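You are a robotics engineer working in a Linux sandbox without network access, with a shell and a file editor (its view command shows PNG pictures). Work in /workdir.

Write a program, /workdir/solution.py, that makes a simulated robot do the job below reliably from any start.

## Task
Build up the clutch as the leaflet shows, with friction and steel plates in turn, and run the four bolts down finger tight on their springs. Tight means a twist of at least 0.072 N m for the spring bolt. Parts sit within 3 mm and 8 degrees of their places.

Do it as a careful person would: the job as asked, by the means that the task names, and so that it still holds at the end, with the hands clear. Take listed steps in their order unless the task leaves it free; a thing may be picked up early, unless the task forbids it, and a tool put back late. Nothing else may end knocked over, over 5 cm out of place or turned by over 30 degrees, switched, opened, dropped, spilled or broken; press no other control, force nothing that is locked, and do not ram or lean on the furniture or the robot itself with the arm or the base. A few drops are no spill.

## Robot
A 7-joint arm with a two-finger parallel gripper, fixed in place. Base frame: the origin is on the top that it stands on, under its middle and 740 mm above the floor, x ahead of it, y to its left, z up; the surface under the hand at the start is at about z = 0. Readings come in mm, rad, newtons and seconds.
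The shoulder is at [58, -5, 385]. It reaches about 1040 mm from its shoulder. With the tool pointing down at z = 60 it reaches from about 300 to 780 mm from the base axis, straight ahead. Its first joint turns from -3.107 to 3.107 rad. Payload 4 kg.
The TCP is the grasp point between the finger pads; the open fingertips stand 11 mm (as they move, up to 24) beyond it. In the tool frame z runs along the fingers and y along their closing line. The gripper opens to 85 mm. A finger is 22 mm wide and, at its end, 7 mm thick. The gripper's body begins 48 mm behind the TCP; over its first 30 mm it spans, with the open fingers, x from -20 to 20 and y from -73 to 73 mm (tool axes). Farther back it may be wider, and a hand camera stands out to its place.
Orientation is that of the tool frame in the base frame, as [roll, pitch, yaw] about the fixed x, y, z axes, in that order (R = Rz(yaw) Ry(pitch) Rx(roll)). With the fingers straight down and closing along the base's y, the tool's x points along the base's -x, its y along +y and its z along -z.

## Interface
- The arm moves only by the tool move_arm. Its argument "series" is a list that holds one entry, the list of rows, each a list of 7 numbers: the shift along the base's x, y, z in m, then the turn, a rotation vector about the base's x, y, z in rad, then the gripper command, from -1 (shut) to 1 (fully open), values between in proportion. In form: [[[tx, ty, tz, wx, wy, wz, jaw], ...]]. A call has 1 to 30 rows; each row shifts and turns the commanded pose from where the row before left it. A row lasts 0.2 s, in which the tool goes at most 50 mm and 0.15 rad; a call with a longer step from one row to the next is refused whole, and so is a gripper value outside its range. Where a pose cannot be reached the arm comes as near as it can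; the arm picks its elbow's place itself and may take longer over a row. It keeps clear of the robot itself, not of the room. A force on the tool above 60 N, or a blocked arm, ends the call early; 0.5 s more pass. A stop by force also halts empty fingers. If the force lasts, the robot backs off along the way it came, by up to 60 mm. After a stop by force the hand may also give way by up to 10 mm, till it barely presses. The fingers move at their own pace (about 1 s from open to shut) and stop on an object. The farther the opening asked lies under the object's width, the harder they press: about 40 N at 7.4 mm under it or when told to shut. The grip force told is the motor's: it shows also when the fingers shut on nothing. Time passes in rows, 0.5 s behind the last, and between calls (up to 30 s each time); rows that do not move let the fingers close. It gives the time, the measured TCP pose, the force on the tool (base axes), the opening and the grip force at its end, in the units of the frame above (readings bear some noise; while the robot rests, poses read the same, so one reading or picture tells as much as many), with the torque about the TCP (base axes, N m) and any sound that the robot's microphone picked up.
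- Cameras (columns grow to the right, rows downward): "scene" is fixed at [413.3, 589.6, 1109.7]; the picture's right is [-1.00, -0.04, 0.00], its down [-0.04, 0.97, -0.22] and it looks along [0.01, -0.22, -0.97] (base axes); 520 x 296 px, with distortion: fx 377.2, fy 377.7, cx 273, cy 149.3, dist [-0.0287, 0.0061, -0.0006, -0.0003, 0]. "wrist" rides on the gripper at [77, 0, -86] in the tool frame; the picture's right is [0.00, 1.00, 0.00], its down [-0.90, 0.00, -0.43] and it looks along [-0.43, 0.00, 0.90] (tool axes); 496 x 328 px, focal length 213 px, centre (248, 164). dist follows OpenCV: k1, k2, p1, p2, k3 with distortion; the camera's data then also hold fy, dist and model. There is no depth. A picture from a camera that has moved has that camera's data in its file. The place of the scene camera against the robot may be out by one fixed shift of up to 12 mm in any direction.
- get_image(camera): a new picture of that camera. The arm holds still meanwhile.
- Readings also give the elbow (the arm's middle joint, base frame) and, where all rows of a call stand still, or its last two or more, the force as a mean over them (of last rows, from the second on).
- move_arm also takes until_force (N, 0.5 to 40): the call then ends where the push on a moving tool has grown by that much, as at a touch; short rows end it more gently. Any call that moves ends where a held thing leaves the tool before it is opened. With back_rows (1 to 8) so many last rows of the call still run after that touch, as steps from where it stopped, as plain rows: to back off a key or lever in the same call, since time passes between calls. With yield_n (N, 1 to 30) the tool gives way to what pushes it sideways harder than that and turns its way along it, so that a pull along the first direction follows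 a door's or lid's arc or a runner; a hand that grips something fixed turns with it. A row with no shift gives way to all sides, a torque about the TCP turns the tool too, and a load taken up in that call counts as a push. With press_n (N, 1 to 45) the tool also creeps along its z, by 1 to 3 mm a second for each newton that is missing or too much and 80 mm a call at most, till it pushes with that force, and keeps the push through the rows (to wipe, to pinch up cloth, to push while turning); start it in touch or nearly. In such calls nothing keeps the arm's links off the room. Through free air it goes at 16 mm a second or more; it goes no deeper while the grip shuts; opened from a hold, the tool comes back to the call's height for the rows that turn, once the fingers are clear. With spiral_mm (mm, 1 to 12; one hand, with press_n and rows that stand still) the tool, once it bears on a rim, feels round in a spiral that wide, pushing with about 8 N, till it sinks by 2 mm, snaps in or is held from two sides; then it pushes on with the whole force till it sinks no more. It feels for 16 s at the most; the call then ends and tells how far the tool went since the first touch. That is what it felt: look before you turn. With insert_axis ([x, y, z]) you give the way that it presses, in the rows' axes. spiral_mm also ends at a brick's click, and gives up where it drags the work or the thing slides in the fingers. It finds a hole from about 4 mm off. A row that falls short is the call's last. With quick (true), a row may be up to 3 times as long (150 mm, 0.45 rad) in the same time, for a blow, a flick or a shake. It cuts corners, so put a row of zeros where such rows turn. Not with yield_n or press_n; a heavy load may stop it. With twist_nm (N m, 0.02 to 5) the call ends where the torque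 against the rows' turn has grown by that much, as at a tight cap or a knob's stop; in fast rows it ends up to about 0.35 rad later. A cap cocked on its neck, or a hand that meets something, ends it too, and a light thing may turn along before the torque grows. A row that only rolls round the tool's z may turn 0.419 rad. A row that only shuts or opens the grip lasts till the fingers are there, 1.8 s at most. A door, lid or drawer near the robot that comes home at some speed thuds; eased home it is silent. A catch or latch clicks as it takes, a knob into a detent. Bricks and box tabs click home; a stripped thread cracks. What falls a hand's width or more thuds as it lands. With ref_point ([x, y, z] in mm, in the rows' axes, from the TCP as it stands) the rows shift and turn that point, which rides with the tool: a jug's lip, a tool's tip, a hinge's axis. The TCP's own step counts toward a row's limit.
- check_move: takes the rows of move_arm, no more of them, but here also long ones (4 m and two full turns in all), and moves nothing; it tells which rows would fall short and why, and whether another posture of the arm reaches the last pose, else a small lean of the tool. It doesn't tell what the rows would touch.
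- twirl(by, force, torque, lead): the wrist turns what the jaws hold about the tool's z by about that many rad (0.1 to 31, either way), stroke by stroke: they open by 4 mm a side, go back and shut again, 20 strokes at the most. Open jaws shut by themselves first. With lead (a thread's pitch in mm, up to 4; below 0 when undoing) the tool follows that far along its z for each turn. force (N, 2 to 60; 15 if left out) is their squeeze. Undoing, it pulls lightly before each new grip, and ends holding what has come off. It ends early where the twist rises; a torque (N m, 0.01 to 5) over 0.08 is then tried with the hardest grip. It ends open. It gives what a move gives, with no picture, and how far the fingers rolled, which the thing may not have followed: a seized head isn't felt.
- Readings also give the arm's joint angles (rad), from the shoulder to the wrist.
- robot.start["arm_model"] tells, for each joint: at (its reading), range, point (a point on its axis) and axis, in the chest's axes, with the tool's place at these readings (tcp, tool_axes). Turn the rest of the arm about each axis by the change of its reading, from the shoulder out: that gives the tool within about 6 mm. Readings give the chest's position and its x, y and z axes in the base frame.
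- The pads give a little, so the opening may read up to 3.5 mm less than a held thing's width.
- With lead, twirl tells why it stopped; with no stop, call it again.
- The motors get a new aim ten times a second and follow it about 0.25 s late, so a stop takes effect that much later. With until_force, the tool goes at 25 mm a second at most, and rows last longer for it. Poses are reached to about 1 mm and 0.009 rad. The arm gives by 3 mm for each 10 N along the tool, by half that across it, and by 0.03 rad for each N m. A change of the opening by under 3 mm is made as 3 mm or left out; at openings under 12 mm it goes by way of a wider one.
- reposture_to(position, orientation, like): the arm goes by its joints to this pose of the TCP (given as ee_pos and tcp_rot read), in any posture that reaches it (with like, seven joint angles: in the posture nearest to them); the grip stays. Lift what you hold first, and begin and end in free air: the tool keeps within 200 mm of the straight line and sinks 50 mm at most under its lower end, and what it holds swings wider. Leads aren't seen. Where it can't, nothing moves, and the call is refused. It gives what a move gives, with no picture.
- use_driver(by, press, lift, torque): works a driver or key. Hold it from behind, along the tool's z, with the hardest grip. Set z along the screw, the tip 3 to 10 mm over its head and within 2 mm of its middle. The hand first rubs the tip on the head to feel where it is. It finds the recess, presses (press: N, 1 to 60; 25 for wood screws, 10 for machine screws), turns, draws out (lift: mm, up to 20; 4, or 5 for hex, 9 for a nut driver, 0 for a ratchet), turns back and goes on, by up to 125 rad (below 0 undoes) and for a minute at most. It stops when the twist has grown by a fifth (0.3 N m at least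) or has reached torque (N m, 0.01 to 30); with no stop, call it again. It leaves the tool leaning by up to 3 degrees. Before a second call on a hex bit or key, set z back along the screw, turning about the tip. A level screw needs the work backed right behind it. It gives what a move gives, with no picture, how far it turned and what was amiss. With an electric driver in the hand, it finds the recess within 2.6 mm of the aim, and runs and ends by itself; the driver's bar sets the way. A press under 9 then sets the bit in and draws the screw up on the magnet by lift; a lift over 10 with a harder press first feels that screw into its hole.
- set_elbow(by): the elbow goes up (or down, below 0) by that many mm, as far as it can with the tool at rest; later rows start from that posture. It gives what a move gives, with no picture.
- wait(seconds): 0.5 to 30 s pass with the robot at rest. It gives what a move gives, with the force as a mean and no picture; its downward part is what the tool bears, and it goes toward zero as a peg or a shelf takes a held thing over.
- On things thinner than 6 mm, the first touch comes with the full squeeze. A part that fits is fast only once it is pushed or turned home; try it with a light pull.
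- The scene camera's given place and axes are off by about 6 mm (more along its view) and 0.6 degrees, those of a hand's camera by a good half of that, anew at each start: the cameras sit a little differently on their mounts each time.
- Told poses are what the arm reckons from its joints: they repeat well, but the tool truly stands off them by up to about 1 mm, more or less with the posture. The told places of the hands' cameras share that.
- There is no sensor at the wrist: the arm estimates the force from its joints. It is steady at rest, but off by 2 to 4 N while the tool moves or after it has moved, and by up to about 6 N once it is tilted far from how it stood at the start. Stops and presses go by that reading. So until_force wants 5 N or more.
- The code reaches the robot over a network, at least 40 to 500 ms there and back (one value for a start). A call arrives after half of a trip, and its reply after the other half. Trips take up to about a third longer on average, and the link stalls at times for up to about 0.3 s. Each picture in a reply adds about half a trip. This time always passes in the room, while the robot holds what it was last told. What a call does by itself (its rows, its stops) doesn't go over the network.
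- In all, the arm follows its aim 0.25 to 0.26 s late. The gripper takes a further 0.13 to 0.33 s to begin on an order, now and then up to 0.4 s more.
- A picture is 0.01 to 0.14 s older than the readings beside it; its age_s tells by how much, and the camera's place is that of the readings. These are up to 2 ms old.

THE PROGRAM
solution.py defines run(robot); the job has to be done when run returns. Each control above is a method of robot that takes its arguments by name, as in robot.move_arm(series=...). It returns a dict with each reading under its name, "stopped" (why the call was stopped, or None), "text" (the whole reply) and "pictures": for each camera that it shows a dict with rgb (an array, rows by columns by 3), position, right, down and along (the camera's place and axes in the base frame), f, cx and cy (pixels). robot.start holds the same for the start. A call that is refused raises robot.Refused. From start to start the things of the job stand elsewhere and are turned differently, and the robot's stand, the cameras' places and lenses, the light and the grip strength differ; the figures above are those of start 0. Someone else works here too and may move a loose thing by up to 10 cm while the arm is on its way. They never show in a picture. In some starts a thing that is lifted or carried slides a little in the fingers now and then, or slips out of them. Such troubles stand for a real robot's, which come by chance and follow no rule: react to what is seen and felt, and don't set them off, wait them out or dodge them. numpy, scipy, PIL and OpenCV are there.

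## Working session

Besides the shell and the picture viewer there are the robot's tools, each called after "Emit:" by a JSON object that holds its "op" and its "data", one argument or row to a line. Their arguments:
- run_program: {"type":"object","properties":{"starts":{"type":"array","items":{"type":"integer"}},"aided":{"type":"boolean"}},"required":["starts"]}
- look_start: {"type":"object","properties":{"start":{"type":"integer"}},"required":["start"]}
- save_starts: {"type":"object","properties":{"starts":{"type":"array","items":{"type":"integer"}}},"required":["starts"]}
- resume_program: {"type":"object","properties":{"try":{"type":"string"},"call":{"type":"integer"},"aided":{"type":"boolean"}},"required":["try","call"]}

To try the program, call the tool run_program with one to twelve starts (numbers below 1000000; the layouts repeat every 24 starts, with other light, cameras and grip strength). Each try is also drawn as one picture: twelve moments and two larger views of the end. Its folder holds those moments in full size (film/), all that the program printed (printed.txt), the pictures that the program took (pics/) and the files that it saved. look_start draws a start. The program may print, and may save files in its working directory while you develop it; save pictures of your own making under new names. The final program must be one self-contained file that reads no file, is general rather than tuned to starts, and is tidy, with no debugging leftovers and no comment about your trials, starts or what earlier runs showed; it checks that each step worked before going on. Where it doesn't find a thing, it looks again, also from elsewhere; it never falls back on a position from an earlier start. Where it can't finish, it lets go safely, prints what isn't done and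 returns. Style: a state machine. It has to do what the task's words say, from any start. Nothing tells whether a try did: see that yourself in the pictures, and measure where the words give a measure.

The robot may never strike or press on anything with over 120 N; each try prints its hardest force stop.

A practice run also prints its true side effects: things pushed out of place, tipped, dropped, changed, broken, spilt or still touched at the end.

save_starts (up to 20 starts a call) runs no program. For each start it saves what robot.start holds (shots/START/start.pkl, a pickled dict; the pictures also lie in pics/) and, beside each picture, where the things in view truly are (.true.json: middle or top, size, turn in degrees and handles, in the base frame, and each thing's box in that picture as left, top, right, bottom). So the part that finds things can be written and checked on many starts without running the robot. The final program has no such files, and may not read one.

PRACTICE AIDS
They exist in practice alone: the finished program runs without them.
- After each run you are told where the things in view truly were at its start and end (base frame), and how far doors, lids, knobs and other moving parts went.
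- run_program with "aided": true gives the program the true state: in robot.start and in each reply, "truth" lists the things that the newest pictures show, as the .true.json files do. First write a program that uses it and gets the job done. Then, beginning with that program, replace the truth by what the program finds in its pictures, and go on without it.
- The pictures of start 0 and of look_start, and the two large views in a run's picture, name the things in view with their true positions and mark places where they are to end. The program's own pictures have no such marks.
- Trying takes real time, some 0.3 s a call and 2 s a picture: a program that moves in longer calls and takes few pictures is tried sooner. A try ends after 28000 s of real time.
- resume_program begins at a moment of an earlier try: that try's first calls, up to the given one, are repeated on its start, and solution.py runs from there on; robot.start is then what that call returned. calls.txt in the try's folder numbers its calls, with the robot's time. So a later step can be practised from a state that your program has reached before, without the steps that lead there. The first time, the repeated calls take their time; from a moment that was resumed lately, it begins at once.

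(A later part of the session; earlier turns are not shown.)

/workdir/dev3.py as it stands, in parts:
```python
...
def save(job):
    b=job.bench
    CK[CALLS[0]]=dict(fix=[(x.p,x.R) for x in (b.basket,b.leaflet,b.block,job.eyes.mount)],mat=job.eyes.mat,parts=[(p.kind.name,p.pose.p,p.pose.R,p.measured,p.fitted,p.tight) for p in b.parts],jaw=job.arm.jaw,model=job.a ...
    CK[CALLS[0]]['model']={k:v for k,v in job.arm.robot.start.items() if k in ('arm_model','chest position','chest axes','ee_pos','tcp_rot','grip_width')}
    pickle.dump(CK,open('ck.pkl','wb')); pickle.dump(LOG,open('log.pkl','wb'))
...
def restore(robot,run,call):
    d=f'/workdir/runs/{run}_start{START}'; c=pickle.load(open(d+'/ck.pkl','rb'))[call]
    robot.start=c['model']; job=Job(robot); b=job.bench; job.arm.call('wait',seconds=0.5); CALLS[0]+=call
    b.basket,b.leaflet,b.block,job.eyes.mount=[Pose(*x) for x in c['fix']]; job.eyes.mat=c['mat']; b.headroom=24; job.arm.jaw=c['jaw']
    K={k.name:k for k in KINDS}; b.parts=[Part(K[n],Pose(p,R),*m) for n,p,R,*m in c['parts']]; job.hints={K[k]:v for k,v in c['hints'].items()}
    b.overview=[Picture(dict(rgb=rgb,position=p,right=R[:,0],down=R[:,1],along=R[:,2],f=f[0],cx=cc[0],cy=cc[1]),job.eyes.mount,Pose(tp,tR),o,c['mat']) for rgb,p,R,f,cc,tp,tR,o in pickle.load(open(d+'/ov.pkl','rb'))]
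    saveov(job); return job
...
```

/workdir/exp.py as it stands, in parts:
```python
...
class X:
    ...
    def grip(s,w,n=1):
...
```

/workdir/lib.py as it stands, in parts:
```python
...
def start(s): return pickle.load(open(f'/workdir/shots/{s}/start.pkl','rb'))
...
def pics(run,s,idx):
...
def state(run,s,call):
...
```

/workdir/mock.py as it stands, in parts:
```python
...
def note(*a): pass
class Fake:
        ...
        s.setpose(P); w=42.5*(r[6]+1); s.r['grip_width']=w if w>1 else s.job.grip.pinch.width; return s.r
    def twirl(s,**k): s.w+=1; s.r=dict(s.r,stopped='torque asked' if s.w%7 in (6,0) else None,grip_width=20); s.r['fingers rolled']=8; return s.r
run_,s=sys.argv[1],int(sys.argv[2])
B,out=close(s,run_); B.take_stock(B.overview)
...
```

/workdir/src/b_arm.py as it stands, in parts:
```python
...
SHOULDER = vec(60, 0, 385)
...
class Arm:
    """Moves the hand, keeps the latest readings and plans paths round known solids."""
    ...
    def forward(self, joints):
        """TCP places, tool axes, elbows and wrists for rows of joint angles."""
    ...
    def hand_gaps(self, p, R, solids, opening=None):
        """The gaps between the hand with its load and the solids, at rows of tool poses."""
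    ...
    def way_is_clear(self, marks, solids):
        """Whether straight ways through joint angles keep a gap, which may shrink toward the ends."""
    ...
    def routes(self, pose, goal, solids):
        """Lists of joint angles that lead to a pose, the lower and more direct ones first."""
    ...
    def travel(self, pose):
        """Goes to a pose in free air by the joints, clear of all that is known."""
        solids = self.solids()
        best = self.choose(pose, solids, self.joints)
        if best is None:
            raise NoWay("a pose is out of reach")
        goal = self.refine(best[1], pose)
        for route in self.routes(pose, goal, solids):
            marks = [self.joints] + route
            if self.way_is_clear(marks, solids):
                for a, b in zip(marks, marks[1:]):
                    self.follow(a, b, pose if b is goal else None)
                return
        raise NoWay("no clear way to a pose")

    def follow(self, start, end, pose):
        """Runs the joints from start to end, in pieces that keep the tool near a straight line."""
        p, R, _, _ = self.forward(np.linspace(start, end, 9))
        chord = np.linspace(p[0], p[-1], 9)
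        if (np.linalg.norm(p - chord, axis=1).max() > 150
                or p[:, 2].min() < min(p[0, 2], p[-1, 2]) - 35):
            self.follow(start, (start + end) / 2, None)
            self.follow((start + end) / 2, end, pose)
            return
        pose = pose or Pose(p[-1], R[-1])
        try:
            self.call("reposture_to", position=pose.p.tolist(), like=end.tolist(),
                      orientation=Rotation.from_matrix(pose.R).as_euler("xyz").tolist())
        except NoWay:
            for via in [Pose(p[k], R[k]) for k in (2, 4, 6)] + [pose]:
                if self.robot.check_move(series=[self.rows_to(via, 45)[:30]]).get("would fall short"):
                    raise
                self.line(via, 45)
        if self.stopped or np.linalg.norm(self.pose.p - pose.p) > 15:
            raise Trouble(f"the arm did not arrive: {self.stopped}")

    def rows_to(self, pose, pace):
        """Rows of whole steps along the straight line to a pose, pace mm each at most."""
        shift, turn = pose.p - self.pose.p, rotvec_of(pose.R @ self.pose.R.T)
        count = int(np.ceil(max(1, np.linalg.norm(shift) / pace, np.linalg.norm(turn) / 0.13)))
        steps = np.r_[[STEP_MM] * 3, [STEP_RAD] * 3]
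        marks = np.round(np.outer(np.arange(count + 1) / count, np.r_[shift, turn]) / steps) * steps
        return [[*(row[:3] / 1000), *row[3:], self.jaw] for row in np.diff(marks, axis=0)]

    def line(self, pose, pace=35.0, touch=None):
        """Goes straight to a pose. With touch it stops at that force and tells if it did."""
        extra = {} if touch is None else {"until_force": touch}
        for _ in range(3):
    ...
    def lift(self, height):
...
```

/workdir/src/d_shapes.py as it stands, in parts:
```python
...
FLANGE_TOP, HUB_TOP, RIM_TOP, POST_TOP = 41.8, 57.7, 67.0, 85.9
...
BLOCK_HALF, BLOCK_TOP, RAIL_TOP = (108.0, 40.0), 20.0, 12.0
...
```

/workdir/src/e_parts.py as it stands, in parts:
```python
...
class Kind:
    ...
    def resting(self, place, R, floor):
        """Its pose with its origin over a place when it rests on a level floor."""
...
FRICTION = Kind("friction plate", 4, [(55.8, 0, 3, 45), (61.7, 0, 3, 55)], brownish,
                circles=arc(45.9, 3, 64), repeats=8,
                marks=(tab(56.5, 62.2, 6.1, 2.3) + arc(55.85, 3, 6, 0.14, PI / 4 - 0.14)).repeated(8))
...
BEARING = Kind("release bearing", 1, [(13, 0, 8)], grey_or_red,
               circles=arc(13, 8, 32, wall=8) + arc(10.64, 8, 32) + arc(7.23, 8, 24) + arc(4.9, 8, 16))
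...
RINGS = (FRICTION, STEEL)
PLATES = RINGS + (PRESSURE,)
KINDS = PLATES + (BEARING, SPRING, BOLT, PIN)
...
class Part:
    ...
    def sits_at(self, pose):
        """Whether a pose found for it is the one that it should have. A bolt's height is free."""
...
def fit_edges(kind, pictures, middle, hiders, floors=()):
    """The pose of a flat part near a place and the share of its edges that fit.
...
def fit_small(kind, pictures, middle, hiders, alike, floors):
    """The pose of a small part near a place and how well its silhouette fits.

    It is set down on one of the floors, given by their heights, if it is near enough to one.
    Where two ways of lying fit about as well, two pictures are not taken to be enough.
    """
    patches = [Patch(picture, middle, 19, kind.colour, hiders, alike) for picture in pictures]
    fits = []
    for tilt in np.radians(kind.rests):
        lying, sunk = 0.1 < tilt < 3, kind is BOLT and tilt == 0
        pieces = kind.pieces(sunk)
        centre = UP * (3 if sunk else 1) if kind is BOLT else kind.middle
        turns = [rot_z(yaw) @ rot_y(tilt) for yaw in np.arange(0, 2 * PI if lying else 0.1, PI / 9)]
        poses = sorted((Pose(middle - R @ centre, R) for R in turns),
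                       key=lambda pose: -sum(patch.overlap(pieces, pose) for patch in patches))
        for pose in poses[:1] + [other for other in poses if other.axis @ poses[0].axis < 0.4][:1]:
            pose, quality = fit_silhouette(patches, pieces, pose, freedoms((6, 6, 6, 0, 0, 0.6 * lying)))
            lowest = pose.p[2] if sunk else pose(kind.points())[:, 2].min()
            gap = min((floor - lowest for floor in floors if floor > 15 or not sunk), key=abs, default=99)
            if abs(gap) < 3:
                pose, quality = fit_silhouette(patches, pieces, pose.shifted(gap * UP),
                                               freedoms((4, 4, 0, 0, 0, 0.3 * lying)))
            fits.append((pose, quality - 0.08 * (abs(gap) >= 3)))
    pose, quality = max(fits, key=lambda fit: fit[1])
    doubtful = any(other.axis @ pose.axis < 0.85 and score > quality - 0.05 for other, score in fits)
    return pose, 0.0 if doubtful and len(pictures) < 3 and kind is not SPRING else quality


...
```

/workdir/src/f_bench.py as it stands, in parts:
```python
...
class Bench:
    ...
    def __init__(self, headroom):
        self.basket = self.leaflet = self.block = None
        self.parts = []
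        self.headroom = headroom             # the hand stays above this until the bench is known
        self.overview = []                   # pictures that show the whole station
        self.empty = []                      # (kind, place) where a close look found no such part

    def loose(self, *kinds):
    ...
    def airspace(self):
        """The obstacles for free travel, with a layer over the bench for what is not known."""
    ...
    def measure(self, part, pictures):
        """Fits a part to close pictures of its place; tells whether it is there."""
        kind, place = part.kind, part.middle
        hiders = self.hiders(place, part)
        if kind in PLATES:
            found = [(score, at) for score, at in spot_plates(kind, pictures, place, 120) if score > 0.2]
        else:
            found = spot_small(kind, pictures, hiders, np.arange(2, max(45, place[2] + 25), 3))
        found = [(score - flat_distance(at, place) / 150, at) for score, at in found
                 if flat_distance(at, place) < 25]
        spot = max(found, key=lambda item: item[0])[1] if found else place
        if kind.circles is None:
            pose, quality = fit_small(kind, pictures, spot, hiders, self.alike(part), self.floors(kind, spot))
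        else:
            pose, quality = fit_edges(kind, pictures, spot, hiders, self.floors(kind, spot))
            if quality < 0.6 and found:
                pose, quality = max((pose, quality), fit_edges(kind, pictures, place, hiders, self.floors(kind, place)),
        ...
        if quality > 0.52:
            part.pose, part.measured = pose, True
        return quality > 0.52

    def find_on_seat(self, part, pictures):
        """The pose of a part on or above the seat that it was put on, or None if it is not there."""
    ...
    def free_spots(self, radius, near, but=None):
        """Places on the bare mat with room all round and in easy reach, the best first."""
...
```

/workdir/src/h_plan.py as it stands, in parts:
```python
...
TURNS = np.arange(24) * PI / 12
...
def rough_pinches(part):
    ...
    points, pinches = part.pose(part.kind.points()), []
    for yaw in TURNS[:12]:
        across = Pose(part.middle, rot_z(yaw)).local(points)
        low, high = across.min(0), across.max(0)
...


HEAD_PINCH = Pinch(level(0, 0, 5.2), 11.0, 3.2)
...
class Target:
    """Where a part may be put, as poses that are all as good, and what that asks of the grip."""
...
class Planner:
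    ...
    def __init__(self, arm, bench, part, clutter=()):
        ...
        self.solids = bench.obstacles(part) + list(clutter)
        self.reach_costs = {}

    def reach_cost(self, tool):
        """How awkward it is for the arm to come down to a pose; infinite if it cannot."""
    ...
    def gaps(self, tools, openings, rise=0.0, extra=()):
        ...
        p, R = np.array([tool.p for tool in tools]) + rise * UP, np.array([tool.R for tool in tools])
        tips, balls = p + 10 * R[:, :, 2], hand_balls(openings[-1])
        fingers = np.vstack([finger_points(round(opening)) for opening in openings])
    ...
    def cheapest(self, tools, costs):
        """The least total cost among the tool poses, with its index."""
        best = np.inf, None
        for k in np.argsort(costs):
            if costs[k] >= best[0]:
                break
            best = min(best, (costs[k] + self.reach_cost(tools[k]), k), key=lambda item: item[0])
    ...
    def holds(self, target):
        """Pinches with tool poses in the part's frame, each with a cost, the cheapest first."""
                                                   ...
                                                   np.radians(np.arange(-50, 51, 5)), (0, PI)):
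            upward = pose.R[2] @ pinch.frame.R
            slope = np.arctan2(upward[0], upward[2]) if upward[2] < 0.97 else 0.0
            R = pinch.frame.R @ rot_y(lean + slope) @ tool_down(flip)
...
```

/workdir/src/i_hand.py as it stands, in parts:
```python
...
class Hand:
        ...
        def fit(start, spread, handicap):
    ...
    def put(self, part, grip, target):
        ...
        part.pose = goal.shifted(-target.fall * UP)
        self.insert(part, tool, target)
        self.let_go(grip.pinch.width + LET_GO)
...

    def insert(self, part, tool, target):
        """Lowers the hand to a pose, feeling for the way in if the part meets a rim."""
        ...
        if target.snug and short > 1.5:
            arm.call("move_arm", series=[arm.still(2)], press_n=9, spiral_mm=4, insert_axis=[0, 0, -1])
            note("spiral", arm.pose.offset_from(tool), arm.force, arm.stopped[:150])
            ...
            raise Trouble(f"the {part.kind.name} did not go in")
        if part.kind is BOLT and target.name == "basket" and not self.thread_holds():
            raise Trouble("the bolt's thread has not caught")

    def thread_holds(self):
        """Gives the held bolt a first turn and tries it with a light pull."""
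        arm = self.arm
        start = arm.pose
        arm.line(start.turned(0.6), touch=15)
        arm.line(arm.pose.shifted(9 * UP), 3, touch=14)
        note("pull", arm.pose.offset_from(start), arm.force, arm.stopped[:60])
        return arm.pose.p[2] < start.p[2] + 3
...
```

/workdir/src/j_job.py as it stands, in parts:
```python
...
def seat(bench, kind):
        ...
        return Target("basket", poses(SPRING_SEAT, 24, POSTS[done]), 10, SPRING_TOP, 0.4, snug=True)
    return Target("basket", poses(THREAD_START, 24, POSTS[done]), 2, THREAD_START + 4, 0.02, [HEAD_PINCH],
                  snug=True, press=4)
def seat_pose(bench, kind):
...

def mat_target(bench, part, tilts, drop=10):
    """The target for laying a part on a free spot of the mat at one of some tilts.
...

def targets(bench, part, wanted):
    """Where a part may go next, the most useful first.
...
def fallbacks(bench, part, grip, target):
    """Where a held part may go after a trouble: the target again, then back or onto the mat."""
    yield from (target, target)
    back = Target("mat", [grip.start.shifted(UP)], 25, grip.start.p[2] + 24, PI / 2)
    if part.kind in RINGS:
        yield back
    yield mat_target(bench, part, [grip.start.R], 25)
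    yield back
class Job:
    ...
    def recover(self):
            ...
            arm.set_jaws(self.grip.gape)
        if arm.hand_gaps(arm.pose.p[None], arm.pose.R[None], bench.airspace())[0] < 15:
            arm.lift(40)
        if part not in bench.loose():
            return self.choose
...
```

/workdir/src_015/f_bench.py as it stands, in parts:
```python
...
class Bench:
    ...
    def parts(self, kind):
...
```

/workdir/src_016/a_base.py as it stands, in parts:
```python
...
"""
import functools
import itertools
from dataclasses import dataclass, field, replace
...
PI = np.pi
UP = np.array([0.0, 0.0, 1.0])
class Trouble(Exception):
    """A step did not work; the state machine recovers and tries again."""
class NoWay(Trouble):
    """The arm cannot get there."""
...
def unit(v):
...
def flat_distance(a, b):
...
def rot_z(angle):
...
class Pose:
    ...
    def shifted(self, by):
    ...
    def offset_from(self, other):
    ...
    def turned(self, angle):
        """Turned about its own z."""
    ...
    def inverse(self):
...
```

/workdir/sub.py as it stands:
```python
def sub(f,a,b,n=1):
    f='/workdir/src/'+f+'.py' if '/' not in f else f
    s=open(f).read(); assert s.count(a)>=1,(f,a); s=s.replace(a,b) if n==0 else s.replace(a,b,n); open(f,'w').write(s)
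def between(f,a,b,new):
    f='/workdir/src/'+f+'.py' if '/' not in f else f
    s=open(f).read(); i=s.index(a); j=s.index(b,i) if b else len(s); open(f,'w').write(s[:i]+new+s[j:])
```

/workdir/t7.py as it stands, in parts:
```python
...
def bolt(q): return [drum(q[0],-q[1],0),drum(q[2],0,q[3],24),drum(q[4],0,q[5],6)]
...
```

```bash
cd /workdir && cat > p3.py <<'E'
from sub import *
between('b_arm','        for route in self.routes(pose, goal, solids):','    def rows_to','''        for route in self.routes(pose, goal, solids):
            marks = [self.joints] + route
            if self.way_is_clear(marks, solids) and all(
                    self.follow(a, b, pose if b is goal else None) for a, b in zip(marks, marks[1:])):
                return
        raise NoWay("no clear way to a pose")

    def follow(self, start, end, pose):
        """Runs the joints from start to end, in pieces that keep the tool near a straight line.

        Tells whether the arm could do that.
        """
        p, R, _, _ = self.forward(np.linspace(start, end, 9))
        chord, middle = np.linspace(p[0], p[-1], 9), (start + end) / 2
        if (np.linalg.norm(p - chord, axis=1).max() > 150
                or p[:, 2].min() < min(p[0, 2], p[-1, 2]) - 35):
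            return self.follow(start, middle, None) and self.follow(middle, end, pose)
        if np.abs(self.joints - start).max() > 0.25:
            return self.trace(start, end, pose)
        goal = pose or Pose(p[-1], R[-1])
        try:
            self.call("reposture_to", position=goal.p.tolist(), like=end.tolist(),
                      orientation=Rotation.from_matrix(goal.R).as_euler("xyz").tolist())
        except NoWay:
            return self.trace(start, end, pose)
        if self.stopped or np.linalg.norm(self.pose.p - goal.p) > 15:
            raise Trouble(f"the arm did not arrive: {self.stopped}")
        return True

    def trace(self, start, end, pose):
        """Takes the tool by rows along the way that it would go with the joints; tells if it could."""
        p, R, _, _ = self.forward(np.linspace(start, end, 300))
        rows, last = [], self.pose
        for k, via in enumerate(map(Pose, p, R)):
            step = via.offset_from(last)
            if np.linalg.norm(step[:3]) > 36 or np.linalg.norm(step[3:]) > 0.11 or k == len(p) - 1:
                rows, last = rows + [[*(step[:3] / 1000), *step[3:], self.jaw]], via
        for first in range(0, len(rows), 30):
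            if self.robot.check_move(series=[rows[first:first + 30]]).get("would fall short"):
                return False
            self.call("move_arm", series=[rows[first:first + 30]])
            if self.stopped:
                raise Trouble(f"a move was stopped: {self.stopped}")
        if np.linalg.norm(self.pose.p - last.p) > 15:
            return False
        self.line(pose or last)
        return True

''')
# leaning grip on the bolt's head
sub('j_job','THREAD_START + 4, 0.02, [HEAD_PINCH]','THREAD_START + 4, 0.27, [HEAD_PINCH]')
sub('i_hand','not self.thread_holds():','not self.thread_holds(part):')
sub('i_hand','def thread_holds(self):','def thread_holds(self, bolt):')
sub('i_hand','''        start = arm.pose
        arm.line(start.turned(0.6), touch=15)
''','''        start = arm.pose
        axis = Pose(start(bolt.grip_point))
        arm.line(axis.turned(-0.6) @ axis.inverse @ start, touch=15)
''')
sub('i_hand','axis = Pose(start(bolt.grip_point))','axis = Pose(start(grip.hold.inverse.p))')
sub('i_hand','def thread_holds(self, bolt):','def thread_holds(self, grip):')
sub('i_hand','not self.thread_holds(part):','not self.thread_holds(grip):')
sub('i_hand','self.insert(part, tool, target)','self.insert(part, grip, tool, target)')
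sub('i_hand','def insert(self, part, tool, target):','def insert(self, part, grip, tool, target):')
sub('i_hand','press_n=9, spiral_mm=4, insert_axis=[0, 0, -1])','press_n=9, spiral_mm=4, insert_axis=[0, 0, -1])')
# planner effort
sub('h_plan','    for yaw in TURNS[:12]:','    for yaw in TURNS[:1 if abs(part.pose.axis[2]) > 0.97 else 12]:')
sub('h_plan','''            upward = pose.R[2] @ pinch.frame.R
''','''            if not pinch.sure and round(np.degrees(lean)) % 15:
                continue
            upward = pose.R[2] @ pinch.frame.R
''')
sub('h_plan','''        self.reach_costs = {}
''','''        self.reach_costs = {}
        self.work = 0                        # tool poses that have been tried against the solids
''')
sub('h_plan','''        tips, balls = p + 10''','''        self.work += len(tools) + 4
        tips, balls = p + 10''')
sub('h_plan','''        best = np.inf, None
        for cost, pinch, hold in self.holds(target):
            if cost + 0.4 >= best[0]:
''','''        best, self.work = (np.inf, None), 0
        for cost, pinch, hold in self.holds(target):
            if cost + 0.4 >= best[0] or self.work > (30000 if best[1] is None else 6000):
''')
# parking of rings
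for f in ('i_hand','j_job'):
    s=open(f'src/{f}.py').read().replace('"mat"','"bench"'); open(f'src/{f}.py','w').write(s)
between('j_job','def mat_target','def targets','''def parking(bench, part, tilts, drop=10):
    """The target for laying a part aside at one of some tilts.

    A ring goes onto free rails, as a steel plate cannot be pinched off the bare mat. A lying part
    is to point sideways from the arm, where the hand can lean to take it again.
    """
    if part.kind in RINGS:
        others = [other.middle for other in bench.loose(*PLATES) if other is not part]
        spots = [spot for spot in bench.rests if all(flat_distance(spot, other) > 120 for other in others)]
        floor, tilts = RAIL_TOP + 6, [np.eye(3)]
    else:
        spots, floor = bench.free_spots(part.kind.radius + 25, bench.basket((0, 270, 0)), part)[:2], 0.5
    turns = [rot_z(yaw) @ tilt for yaw in TURNS[::2] for tilt in tilts]
    return Target("bench", [part.kind.resting(spot, R, floor) for spot in spots for R in turns
                            if abs(R[:2, 2] @ unit((spot - SHOULDER)[:2])) < 0.55], drop, 24)


''')
s=open('src/j_job.py').read().replace('mat_target(','parking('); open('src/j_job.py','w').write(s)
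sub('j_job','''    if part.kind in RINGS:
        yield back
    yield parking''','''    yield parking''')
sub('j_job','then back or onto the mat.','then aside or back.')
sub('j_job','''    back = Target("bench", [grip.start.shifted(UP)], 25, grip.start.p[2] + 24, PI / 2)
''','')
sub('j_job','    yield back\n','    yield Target("bench", [grip.start.shifted(UP)], 25, grip.start.p[2] + 24, PI / 2)\n')
sub('f_bench','''        self.empty = [] ''','''        self.rests = []                      # places on the rails where rings have lain
        self.empty = [] ''')
sub('f_bench','''            part.pose, part.measured = pose, True
        return quality > 0.52''','''            part.pose, part.measured = pose, True
            if kind in RINGS and pose.p[2] == RAIL_TOP and all(flat_distance(pose.p, p) > 60 for p in self.rests):
                self.rests.append(pose.p)
        return quality > 0.52''')
# recover
sub('j_job','''        if arm.hand_gaps(arm.pose.p[None], arm.pose.R[None], bench.airspace())[0] < 15:
            arm.lift(40)
''','''        if arm.pose.p[2] < 200:
            with contextlib.suppress(Trouble):
                arm.lift(45)
''')
sub('a_base','import functools\n','import contextlib\nimport functools\n')
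# a ring above its seat may be turned any way
sub('f_bench','''        pose, quality = max(fits, key=lambda fit: fit[1])
        note("seat"''','''        if kind is FRICTION:
            fits.append(fit_edges(kind, pictures, self.basket.p + (RIM_TOP + 1) * UP, hiders))
        if kind is BEARING:
            fits.append(fit_edges(kind, pictures, part.middle + 4 * UP, hiders))
        pose, quality = max(fits, key=lambda fit: fit[1])
        note("seat"''')
E
python p3.py && sed -i 's/mat_target(/parking(/' x1.py && cat >> devbase.py <<'E'
_call=Arm.call
def call(self,control,**k):
    try: return _call(self,control,**k)
    except NoWay as e:
        if control=='reposture_to': print('#%d REFUSED'%CALLS[0],np.round(self.joints,2).tolist(),np.round(k['like'],2).tolist(),self.pose.p.round().tolist(),np.round(k['position']).tolist(),self.load is not None,str(e)[25:70])
        raise
Arm.call=call
E
python - <<'E'
from sub import *
sub('/workdir/dev3.py',"hints={k.name:v for k,v in job.hints.items()})","hints={k.name:v for k,v in job.hints.items()},rests=list(b.rests))")
sub('/workdir/dev3.py',"job.arm.jaw=c['jaw']","job.arm.jaw=c['jaw']; b.rests=c.get('rests',[])")
sub('/workdir/mock.py',"    def twirl(","    def check_move(s,**k): return {}\n    def twirl(")
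E
cat > t21.py <<'E'
exec(open('lib.py').read())
import re
# seat checks of run 016/021 with the new fits
for run,s in (('016',0),('016',7),('016',11),('016',21),('021',12)):
    out=[]
    for l in open(f'runs/{run}_start{s}/printed.txt'):
        m=re.match(r'#(\d+)/(\d+) \S+ seat (friction plate|release bearing) (\S+) (\S+) (.*)',l)
        if not m: continue
        kind=[k for k in KINDS if k.name==m.group(3)][0]; B=state(run,s,int(m.group(1))-1); P=pics(run,s,[int(m.group(2))-1,int(m.group(2))])
        if run=='021':
            for p in P: pass
        part=Part(kind,seat_pose(B,kind)); B.parts.append(part); pose=B.find_on_seat(part,P)
        out.append('%s %s %s'%(kind.name[0],bool(part.sits_at(pose)),None if pose is None else (pose.p-part.pose.p).round(0).tolist()))
        if len(out)>6: break
    print(s,out)
E
timeout 500 python t21.py & timeout 500 python mock.py 014 12 | tail -5; wait
```

```text
0 ['f True [0.0, 0.0, 1.0]', 'f True [-0.0, 0.0, 1.0]', 'f True [0.0, -0.0, 1.0]', 'f True [0.0, 0.0, 1.0]', 'r True [-0.0, 0.0, -1.0]']
7 ['f True [0.0, -0.0, 1.0]', 'f True [-0.0, -0.0, 1.0]', 'f True [0.0, 0.0, 0.0]', 'f True [0.0, 0.0, 0.0]', 'r False [4.0, -9.0, 4.0]', 'r False [3.0, -9.0, 3.0]', 'r False [4.0, -9.0, 3.0]']
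11 ['f True [0.0, -1.0, 1.0]', 'f True [-0.0, -0.0, 1.0]', 'f True [0.0, -0.0, 1.0]', 'f True [0.0, -0.0, 1.0]', 'r True [-1.0, 0.0, -1.0]']
21 ['f True [0.0, 0.0, 1.0]', 'f True [0.0, 0.0, 1.0]', 'f True [-0.0, 0.0, 1.0]', 'f True [0.0, -0.0, 0.0]', 'r True [0.0, -0.0, -1.0]']
12 ['f False [0.0, 0.0, 15.0]', 'f False [1.0, 0.0, 15.0]', 'f True [0.0, -0.0, 1.0]', 'f False [4.0, 2.0, 11.0]', 'f False [4.0, 2.0, 11.0]', 'f True [0.0, -0.0, 0.0]']
fri 0 > bas l5 | ste 0 > bas l0 | fri 0 > bas l5 | ste 0 > bas l20 4s| fri 1 > bas l6 | ste 0 > bas l20 4s| fri 0 > bas l5 | pre 0 > bas l0 | rel 0 > bas l10 | lif 0 > bas l5 | spr 0 > bas l0 | spr 0 > bas l0 | spr 0 > bas l5 | spr 0 > bas l0 | bol 110 > ben l0 3s| bol 110 > ben l10 | bol 61 > blo l20 4s| bol 0 > bas l5 | bol 180 > ben l50 19s| bol 110 > ben l5 | bol 61 > blo l50 4s| bol 0 > bas l5 | bol 110 > ben l0 3s| bol 110 > ben l5 | bol 61 > blo l50 4s| bol 0 > bas l5 | bol 110 > ben l10 | bol 61 > blo l50 4s| bol 0 > bas l5 | The clutch is built up and its four bolts are finger tight.
calls 597
```

```bash
cd /workdir && ls && wc -l src/*.py && cat x1.py && cat devbase.py && cat dev3.py
```

```text
build.py
cks.py
dev1.py
dev2.py
dev3.py
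devbase.py
e1.py
e2.py
e3.py
e4.py
exp.py
g1.pkl
g2.pkl
geo.py
known.py
lg.py
lib.py
mock.py
p1.py
p2.py
p3.py
pics
runs
shots
solution.py
src
src_015
src_016
start0
sub.py
summ.py
t1.py
t10.py
t11.py
t12.py
t13.py
t14.py
t15.py
t16.py
t17.py
t18.py
t19.py
t2.py
t20.py
t21.py
t3.py
t4.py
t5.py
t6.py
t7.py
t8.py
t9.py
util.py
v
x1.py
x2.py
x3.py
   216 src/a_base.py
   318 src/b_arm.py
   347 src/c_vision.py
   167 src/d_shapes.py
   264 src/e_parts.py
   204 src/f_bench.py
   164 src/g_eyes.py
   208 src/h_plan.py
   193 src/i_hand.py
   298 src/j_job.py
  2379 total
# injected experiments
if START in (4,10):
    _rd=Hand.run_down
    def rd(self,bolt):
        ok=_rd(self,bolt); arm=self.arm; n=len(self.bench.fitted(BOLT))
        if ok and n>1:
            arm.lower(Pose(vec(*arm.pose.p[:2],BOLT_SEAT+3.5+24.2),arm.pose.R),7)
            for t in ((0.2,0.3),(0.3,0.5),(0.5,0.9))[n-2]:
                r=arm.call('twirl',by=4,force=15,torque=t,lead=1.0); arm.jaw=arm.opening/42.5-1; pr(arm,'ladder %.1f'%t)
                head=arm.pose((0,0,21)); arm.line(Pose(vec(*head[:2],117.7),swing(arm.pose.axis,-UP)@arm.pose.R),4,touch=12)
            self.rise_over(110)
        elif ok:
            arm.lower(Pose(vec(*arm.pose.p[:2],BOLT_SEAT+3.5+24.2),arm.pose.R),7); arm.set_jaws(0); pr(arm,'shut')
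            for k in range(6):
                arm.call('move_arm',series=[[[0,0,0,0,0,-np.radians(1.5),-1]]+arm.still(2)]); pr(arm,'slow')
                if abs(arm.reading['moment'][2])>0.3: break
            arm.set_jaws(21); self.rise_over(110)
        return ok
    Hand.run_down=rd
if START in (12,):
    _put=Hand.put; DONE=set()
    def put(self,part,grip,target):
        n=len(self.bench.fitted())
        if target.name=='basket' and n<7 and n not in DONE:
            DONE.add(n); e=[(0,0,4),(0,0,8),(2.5,0,0),(0,0,15),(0,0,-12),(3,0,-6),(1,2,3)][n]; note('inject',e)
            target=replace(target,poses=[p.nudged(vec(e[0],e[1],0,0,0,np.radians(e[2]))) for p in target.poses])
        return _put(self,part,grip,target)
    Hand.put=put
if START in (16,):
    _put=Hand.put; DONE=set()
    def put(self,part,grip,target):
        n=len(self.bench.fitted())
        if target.name=='basket' and n in (2,5,8,9,10) and n not in DONE:
            DONE.add(n); note('inject mat')
            self.arm.travel(Pose(parking(self.bench,part,[np.eye(3)]).poses[0].p+110*UP,self.arm.pose.R if n<9 else self.arm.pose.R@rot_y(0.4)))
            self.let_go(grip.gape+10); raise Dropped('injected')
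        return _put(self,part,grip,target)
    Hand.put=put
import pickle, time as _time, sys, os, traceback
LOG=[]; TAG=['']; CALLS=[0]; ARM=[None]
np.set_printoptions(suppress=True,linewidth=220,precision=3)
def _f(v):
    if isinstance(v,np.ndarray):
        v=v.ravel()
        if len(v)==6: return '[%.1f %.1f %.1f | %.1f %.1f %.1f]'%(*v[:3],*np.degrees(v[3:]))
        return '['+' '.join('%.1f'%x for x in v)+']'
    if isinstance(v,(float,np.floating)): return '%.2f'%v
    return str(v)
def note(*a): print('#%d/%d %.0fs'%(CALLS[0],len(LOG)-1,ARM[0].reading['time'] if ARM[0] else 0),*[_f(v) for v in a])
def snap(self):
    r=self.arm.robot.get_image(camera="wrist"); data=r["pictures"]["wrist"]
    LOG.append(dict(data={k:v for k,v in data.items() if k!='rgb'},tool=(self.arm.pose.p,self.arm.pose.R),opening=self.arm.opening,mount=(self.mount.p,self.mount.R),mat=self.mat,truth=r.get('truth'),q=self.arm.joints,time=self.arm.reading['time'],tag=TAG[0],call=CALLS[0]))
    return Picture(data, self.mount, self.arm.pose, self.arm.opening, self.mat)
Eyes.snap=snap
class Proxy:
    def __init__(s,r): s._r=r; s.start=r.start; s.Refused=r.Refused
    def __getattr__(s,n):
        f=getattr(s._r,n)
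        def g(**k):
            CALLS[0]+=1; return f(**k)
        return g
def run(robot):
    try: body(Proxy(robot))
    except Exception: print(traceback.format_exc())
    pickle.dump(LOG,open('log.pkl','wb'))
    print('\n'*40+' '*3000)
def pr(arm,tag=''):
    r=arm.reading; note(tag,r['ee_pos'],r['tcp_rot'],'w',r['grip_width'],r['grasp_force'],'F',r['contact_force'],'M',r['moment'],(r['stopped'] or '')[:90],{k:v for k,v in r.items() if k not in ('stopped','text','time','ee_pos','tcp_rot','contact_force','moment','grip_width','grasp_force','joint angles','elbow',"joints allow a turn about the tool's z of",'chest position','chest axes','truth','pictures') and not k.startswith('stopped') and not k.startswith('hardest')} or '')
def tr(name,b,near=None,d=70,src=None):
    out=[t for t in (src or LOG[-1]).get('truth') or [] if name in t['name'] and (near is None or flat_distance(t['centre'],near)<d)]
    for t in out: print('      T',t['name'],_f(b.local(t['centre'])),'yaw %.0f'%wrap(t['yaw']-np.degrees(b.yaw),360),'tilt',t['tilt'])
    return out
_call=Arm.call
def call(self,control,**k):
    try: return _call(self,control,**k)
    except NoWay as e:
        if control=='reposture_to': print('#%d REFUSED'%CALLS[0],np.round(self.joints,2).tolist(),np.round(k['like'],2).tolist(),self.pose.p.round().tolist(),np.round(k['position']).tolist(),self.load is not None,str(e)[25:70])
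        raise
Arm.call=call
START=int(os.getcwd().split('start')[-1].split('_')[0]) if 'start' in os.getcwd() else -1
def _wrap(name):
    f=getattr(Job,name)
    def g(self):
        TAG[0]=(name,self.part.kind.name if self.part else '',len(self.bench.fitted())); t0=_time.time()
        if name=='choose': save(self)
        try: nxt=f(self)
        except Trouble as e:
            note('!!',name,TAG[0][1:],'tcp',self.bench.basket.local(self.arm.pose.p) if self.bench.basket else '','w',self.arm.opening,self.arm.stopped[:80]); raise
        except Exception: print('!!BUG',traceback.format_exc()); raise
        b=self.bench.basket; part=self.part
        if name=='learn':
            LOG[-1]['basket']=(b.p,b.R,self.eyes.mount.p,self.eyes.mount.R); LOG[-1]['more']=(self.bench.leaflet.p,self.bench.leaflet.R,self.bench.block.p,self.bench.block.R)
            saveov(self)
        if name in ('learn','search'): note(name,[(p.kind.name[:3],b.local(p.middle).round().astype(int).tolist()) for p in self.bench.loose() if name=='learn' or p.kind is self.steps_left[0]])
        if name=='inspect':
            note('=====',len(self.bench.fitted()),part.kind.name,b.local(part.middle),'tilt %.0f'%np.degrees(part.pose.tilt),len(self.pictures)); tr(part.kind.name,b,part.middle,20)
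        if name=='plan':
            grip=self.grip; note('plan',self.target.name,np.degrees(self.target.poses[0].tilt),'w',grip.pinch.width,grip.gape,'lean',np.degrees(lean_of(grip.start.R@grip.hold.R)),grip.hold.local(grip.pinch.frame.p),'t',_time.time()-t0)
        if name=='check':
            note('check',part.kind.name,part.fitted,part.tight,nxt.__name__)
            if not part.fitted: tr(part.kind.name,b,part.middle,25)
        return nxt
    g.__name__=name; setattr(Job,name,g)
for _n in 'learn choose search inspect plan pick put check ease tighten dropped recover finish give_up'.split(): _wrap(_n)
def saveov(job):
    pickle.dump([(p.rgb.astype(np.uint8),p.told.p,p.told.R,p.focal,p.centre,p.tool.p,p.tool.R,p.opening) for p in job.bench.overview],open('ov.pkl','wb'))
def save(job):
    b=job.bench
    CK[CALLS[0]]=dict(fix=[(x.p,x.R) for x in (b.basket,b.leaflet,b.block,job.eyes.mount)],mat=job.eyes.mat,parts=[(p.kind.name,p.pose.p,p.pose.R,p.measured,p.fitted,p.tight) for p in b.parts],jaw=job.arm.jaw,model=job.arm.robot.start,time=job.arm.reading['time'],hints={k.name:v for k,v in job.hints.items()},rests=list(b.rests))
    CK[CALLS[0]]['model']={k:v for k,v in job.arm.robot.start.items() if k in ('arm_model','chest position','chest axes','ee_pos','tcp_rot','grip_width')}
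    pickle.dump(CK,open('ck.pkl','wb')); pickle.dump(LOG,open('log.pkl','wb'))
CK={}
def restore(robot,run,call):
    d=f'/workdir/runs/{run}_start{START}'; c=pickle.load(open(d+'/ck.pkl','rb'))[call]
    robot.start=c['model']; job=Job(robot); b=job.bench; job.arm.call('wait',seconds=0.5); CALLS[0]+=call
    b.basket,b.leaflet,b.block,job.eyes.mount=[Pose(*x) for x in c['fix']]; job.eyes.mat=c['mat']; b.headroom=24; job.arm.jaw=c['jaw']; b.rests=c.get('rests',[])
    K={k.name:k for k in KINDS}; b.parts=[Part(K[n],Pose(p,R),*m) for n,p,R,*m in c['parts']]; job.hints={K[k]:v for k,v in c['hints'].items()}
    b.overview=[Picture(dict(rgb=rgb,position=p,right=R[:,0],down=R[:,1],along=R[:,2],f=f[0],cx=cc[0],cy=cc[1]),job.eyes.mount,Pose(tp,tR),o,c['mat']) for rgb,p,R,f,cc,tp,tR,o in pickle.load(open(d+'/ov.pkl','rb'))]
    saveov(job); return job
RESUME=None
def body(robot):
    job=restore(robot,*RESUME) if RESUME else Job(robot); ARM[0]=job.arm; JOB.append(job)
    job.run(job.choose if RESUME else job.learn); note('end',len(job.bench.fitted()),'cpu',_time.process_time())
JOB=[]
```

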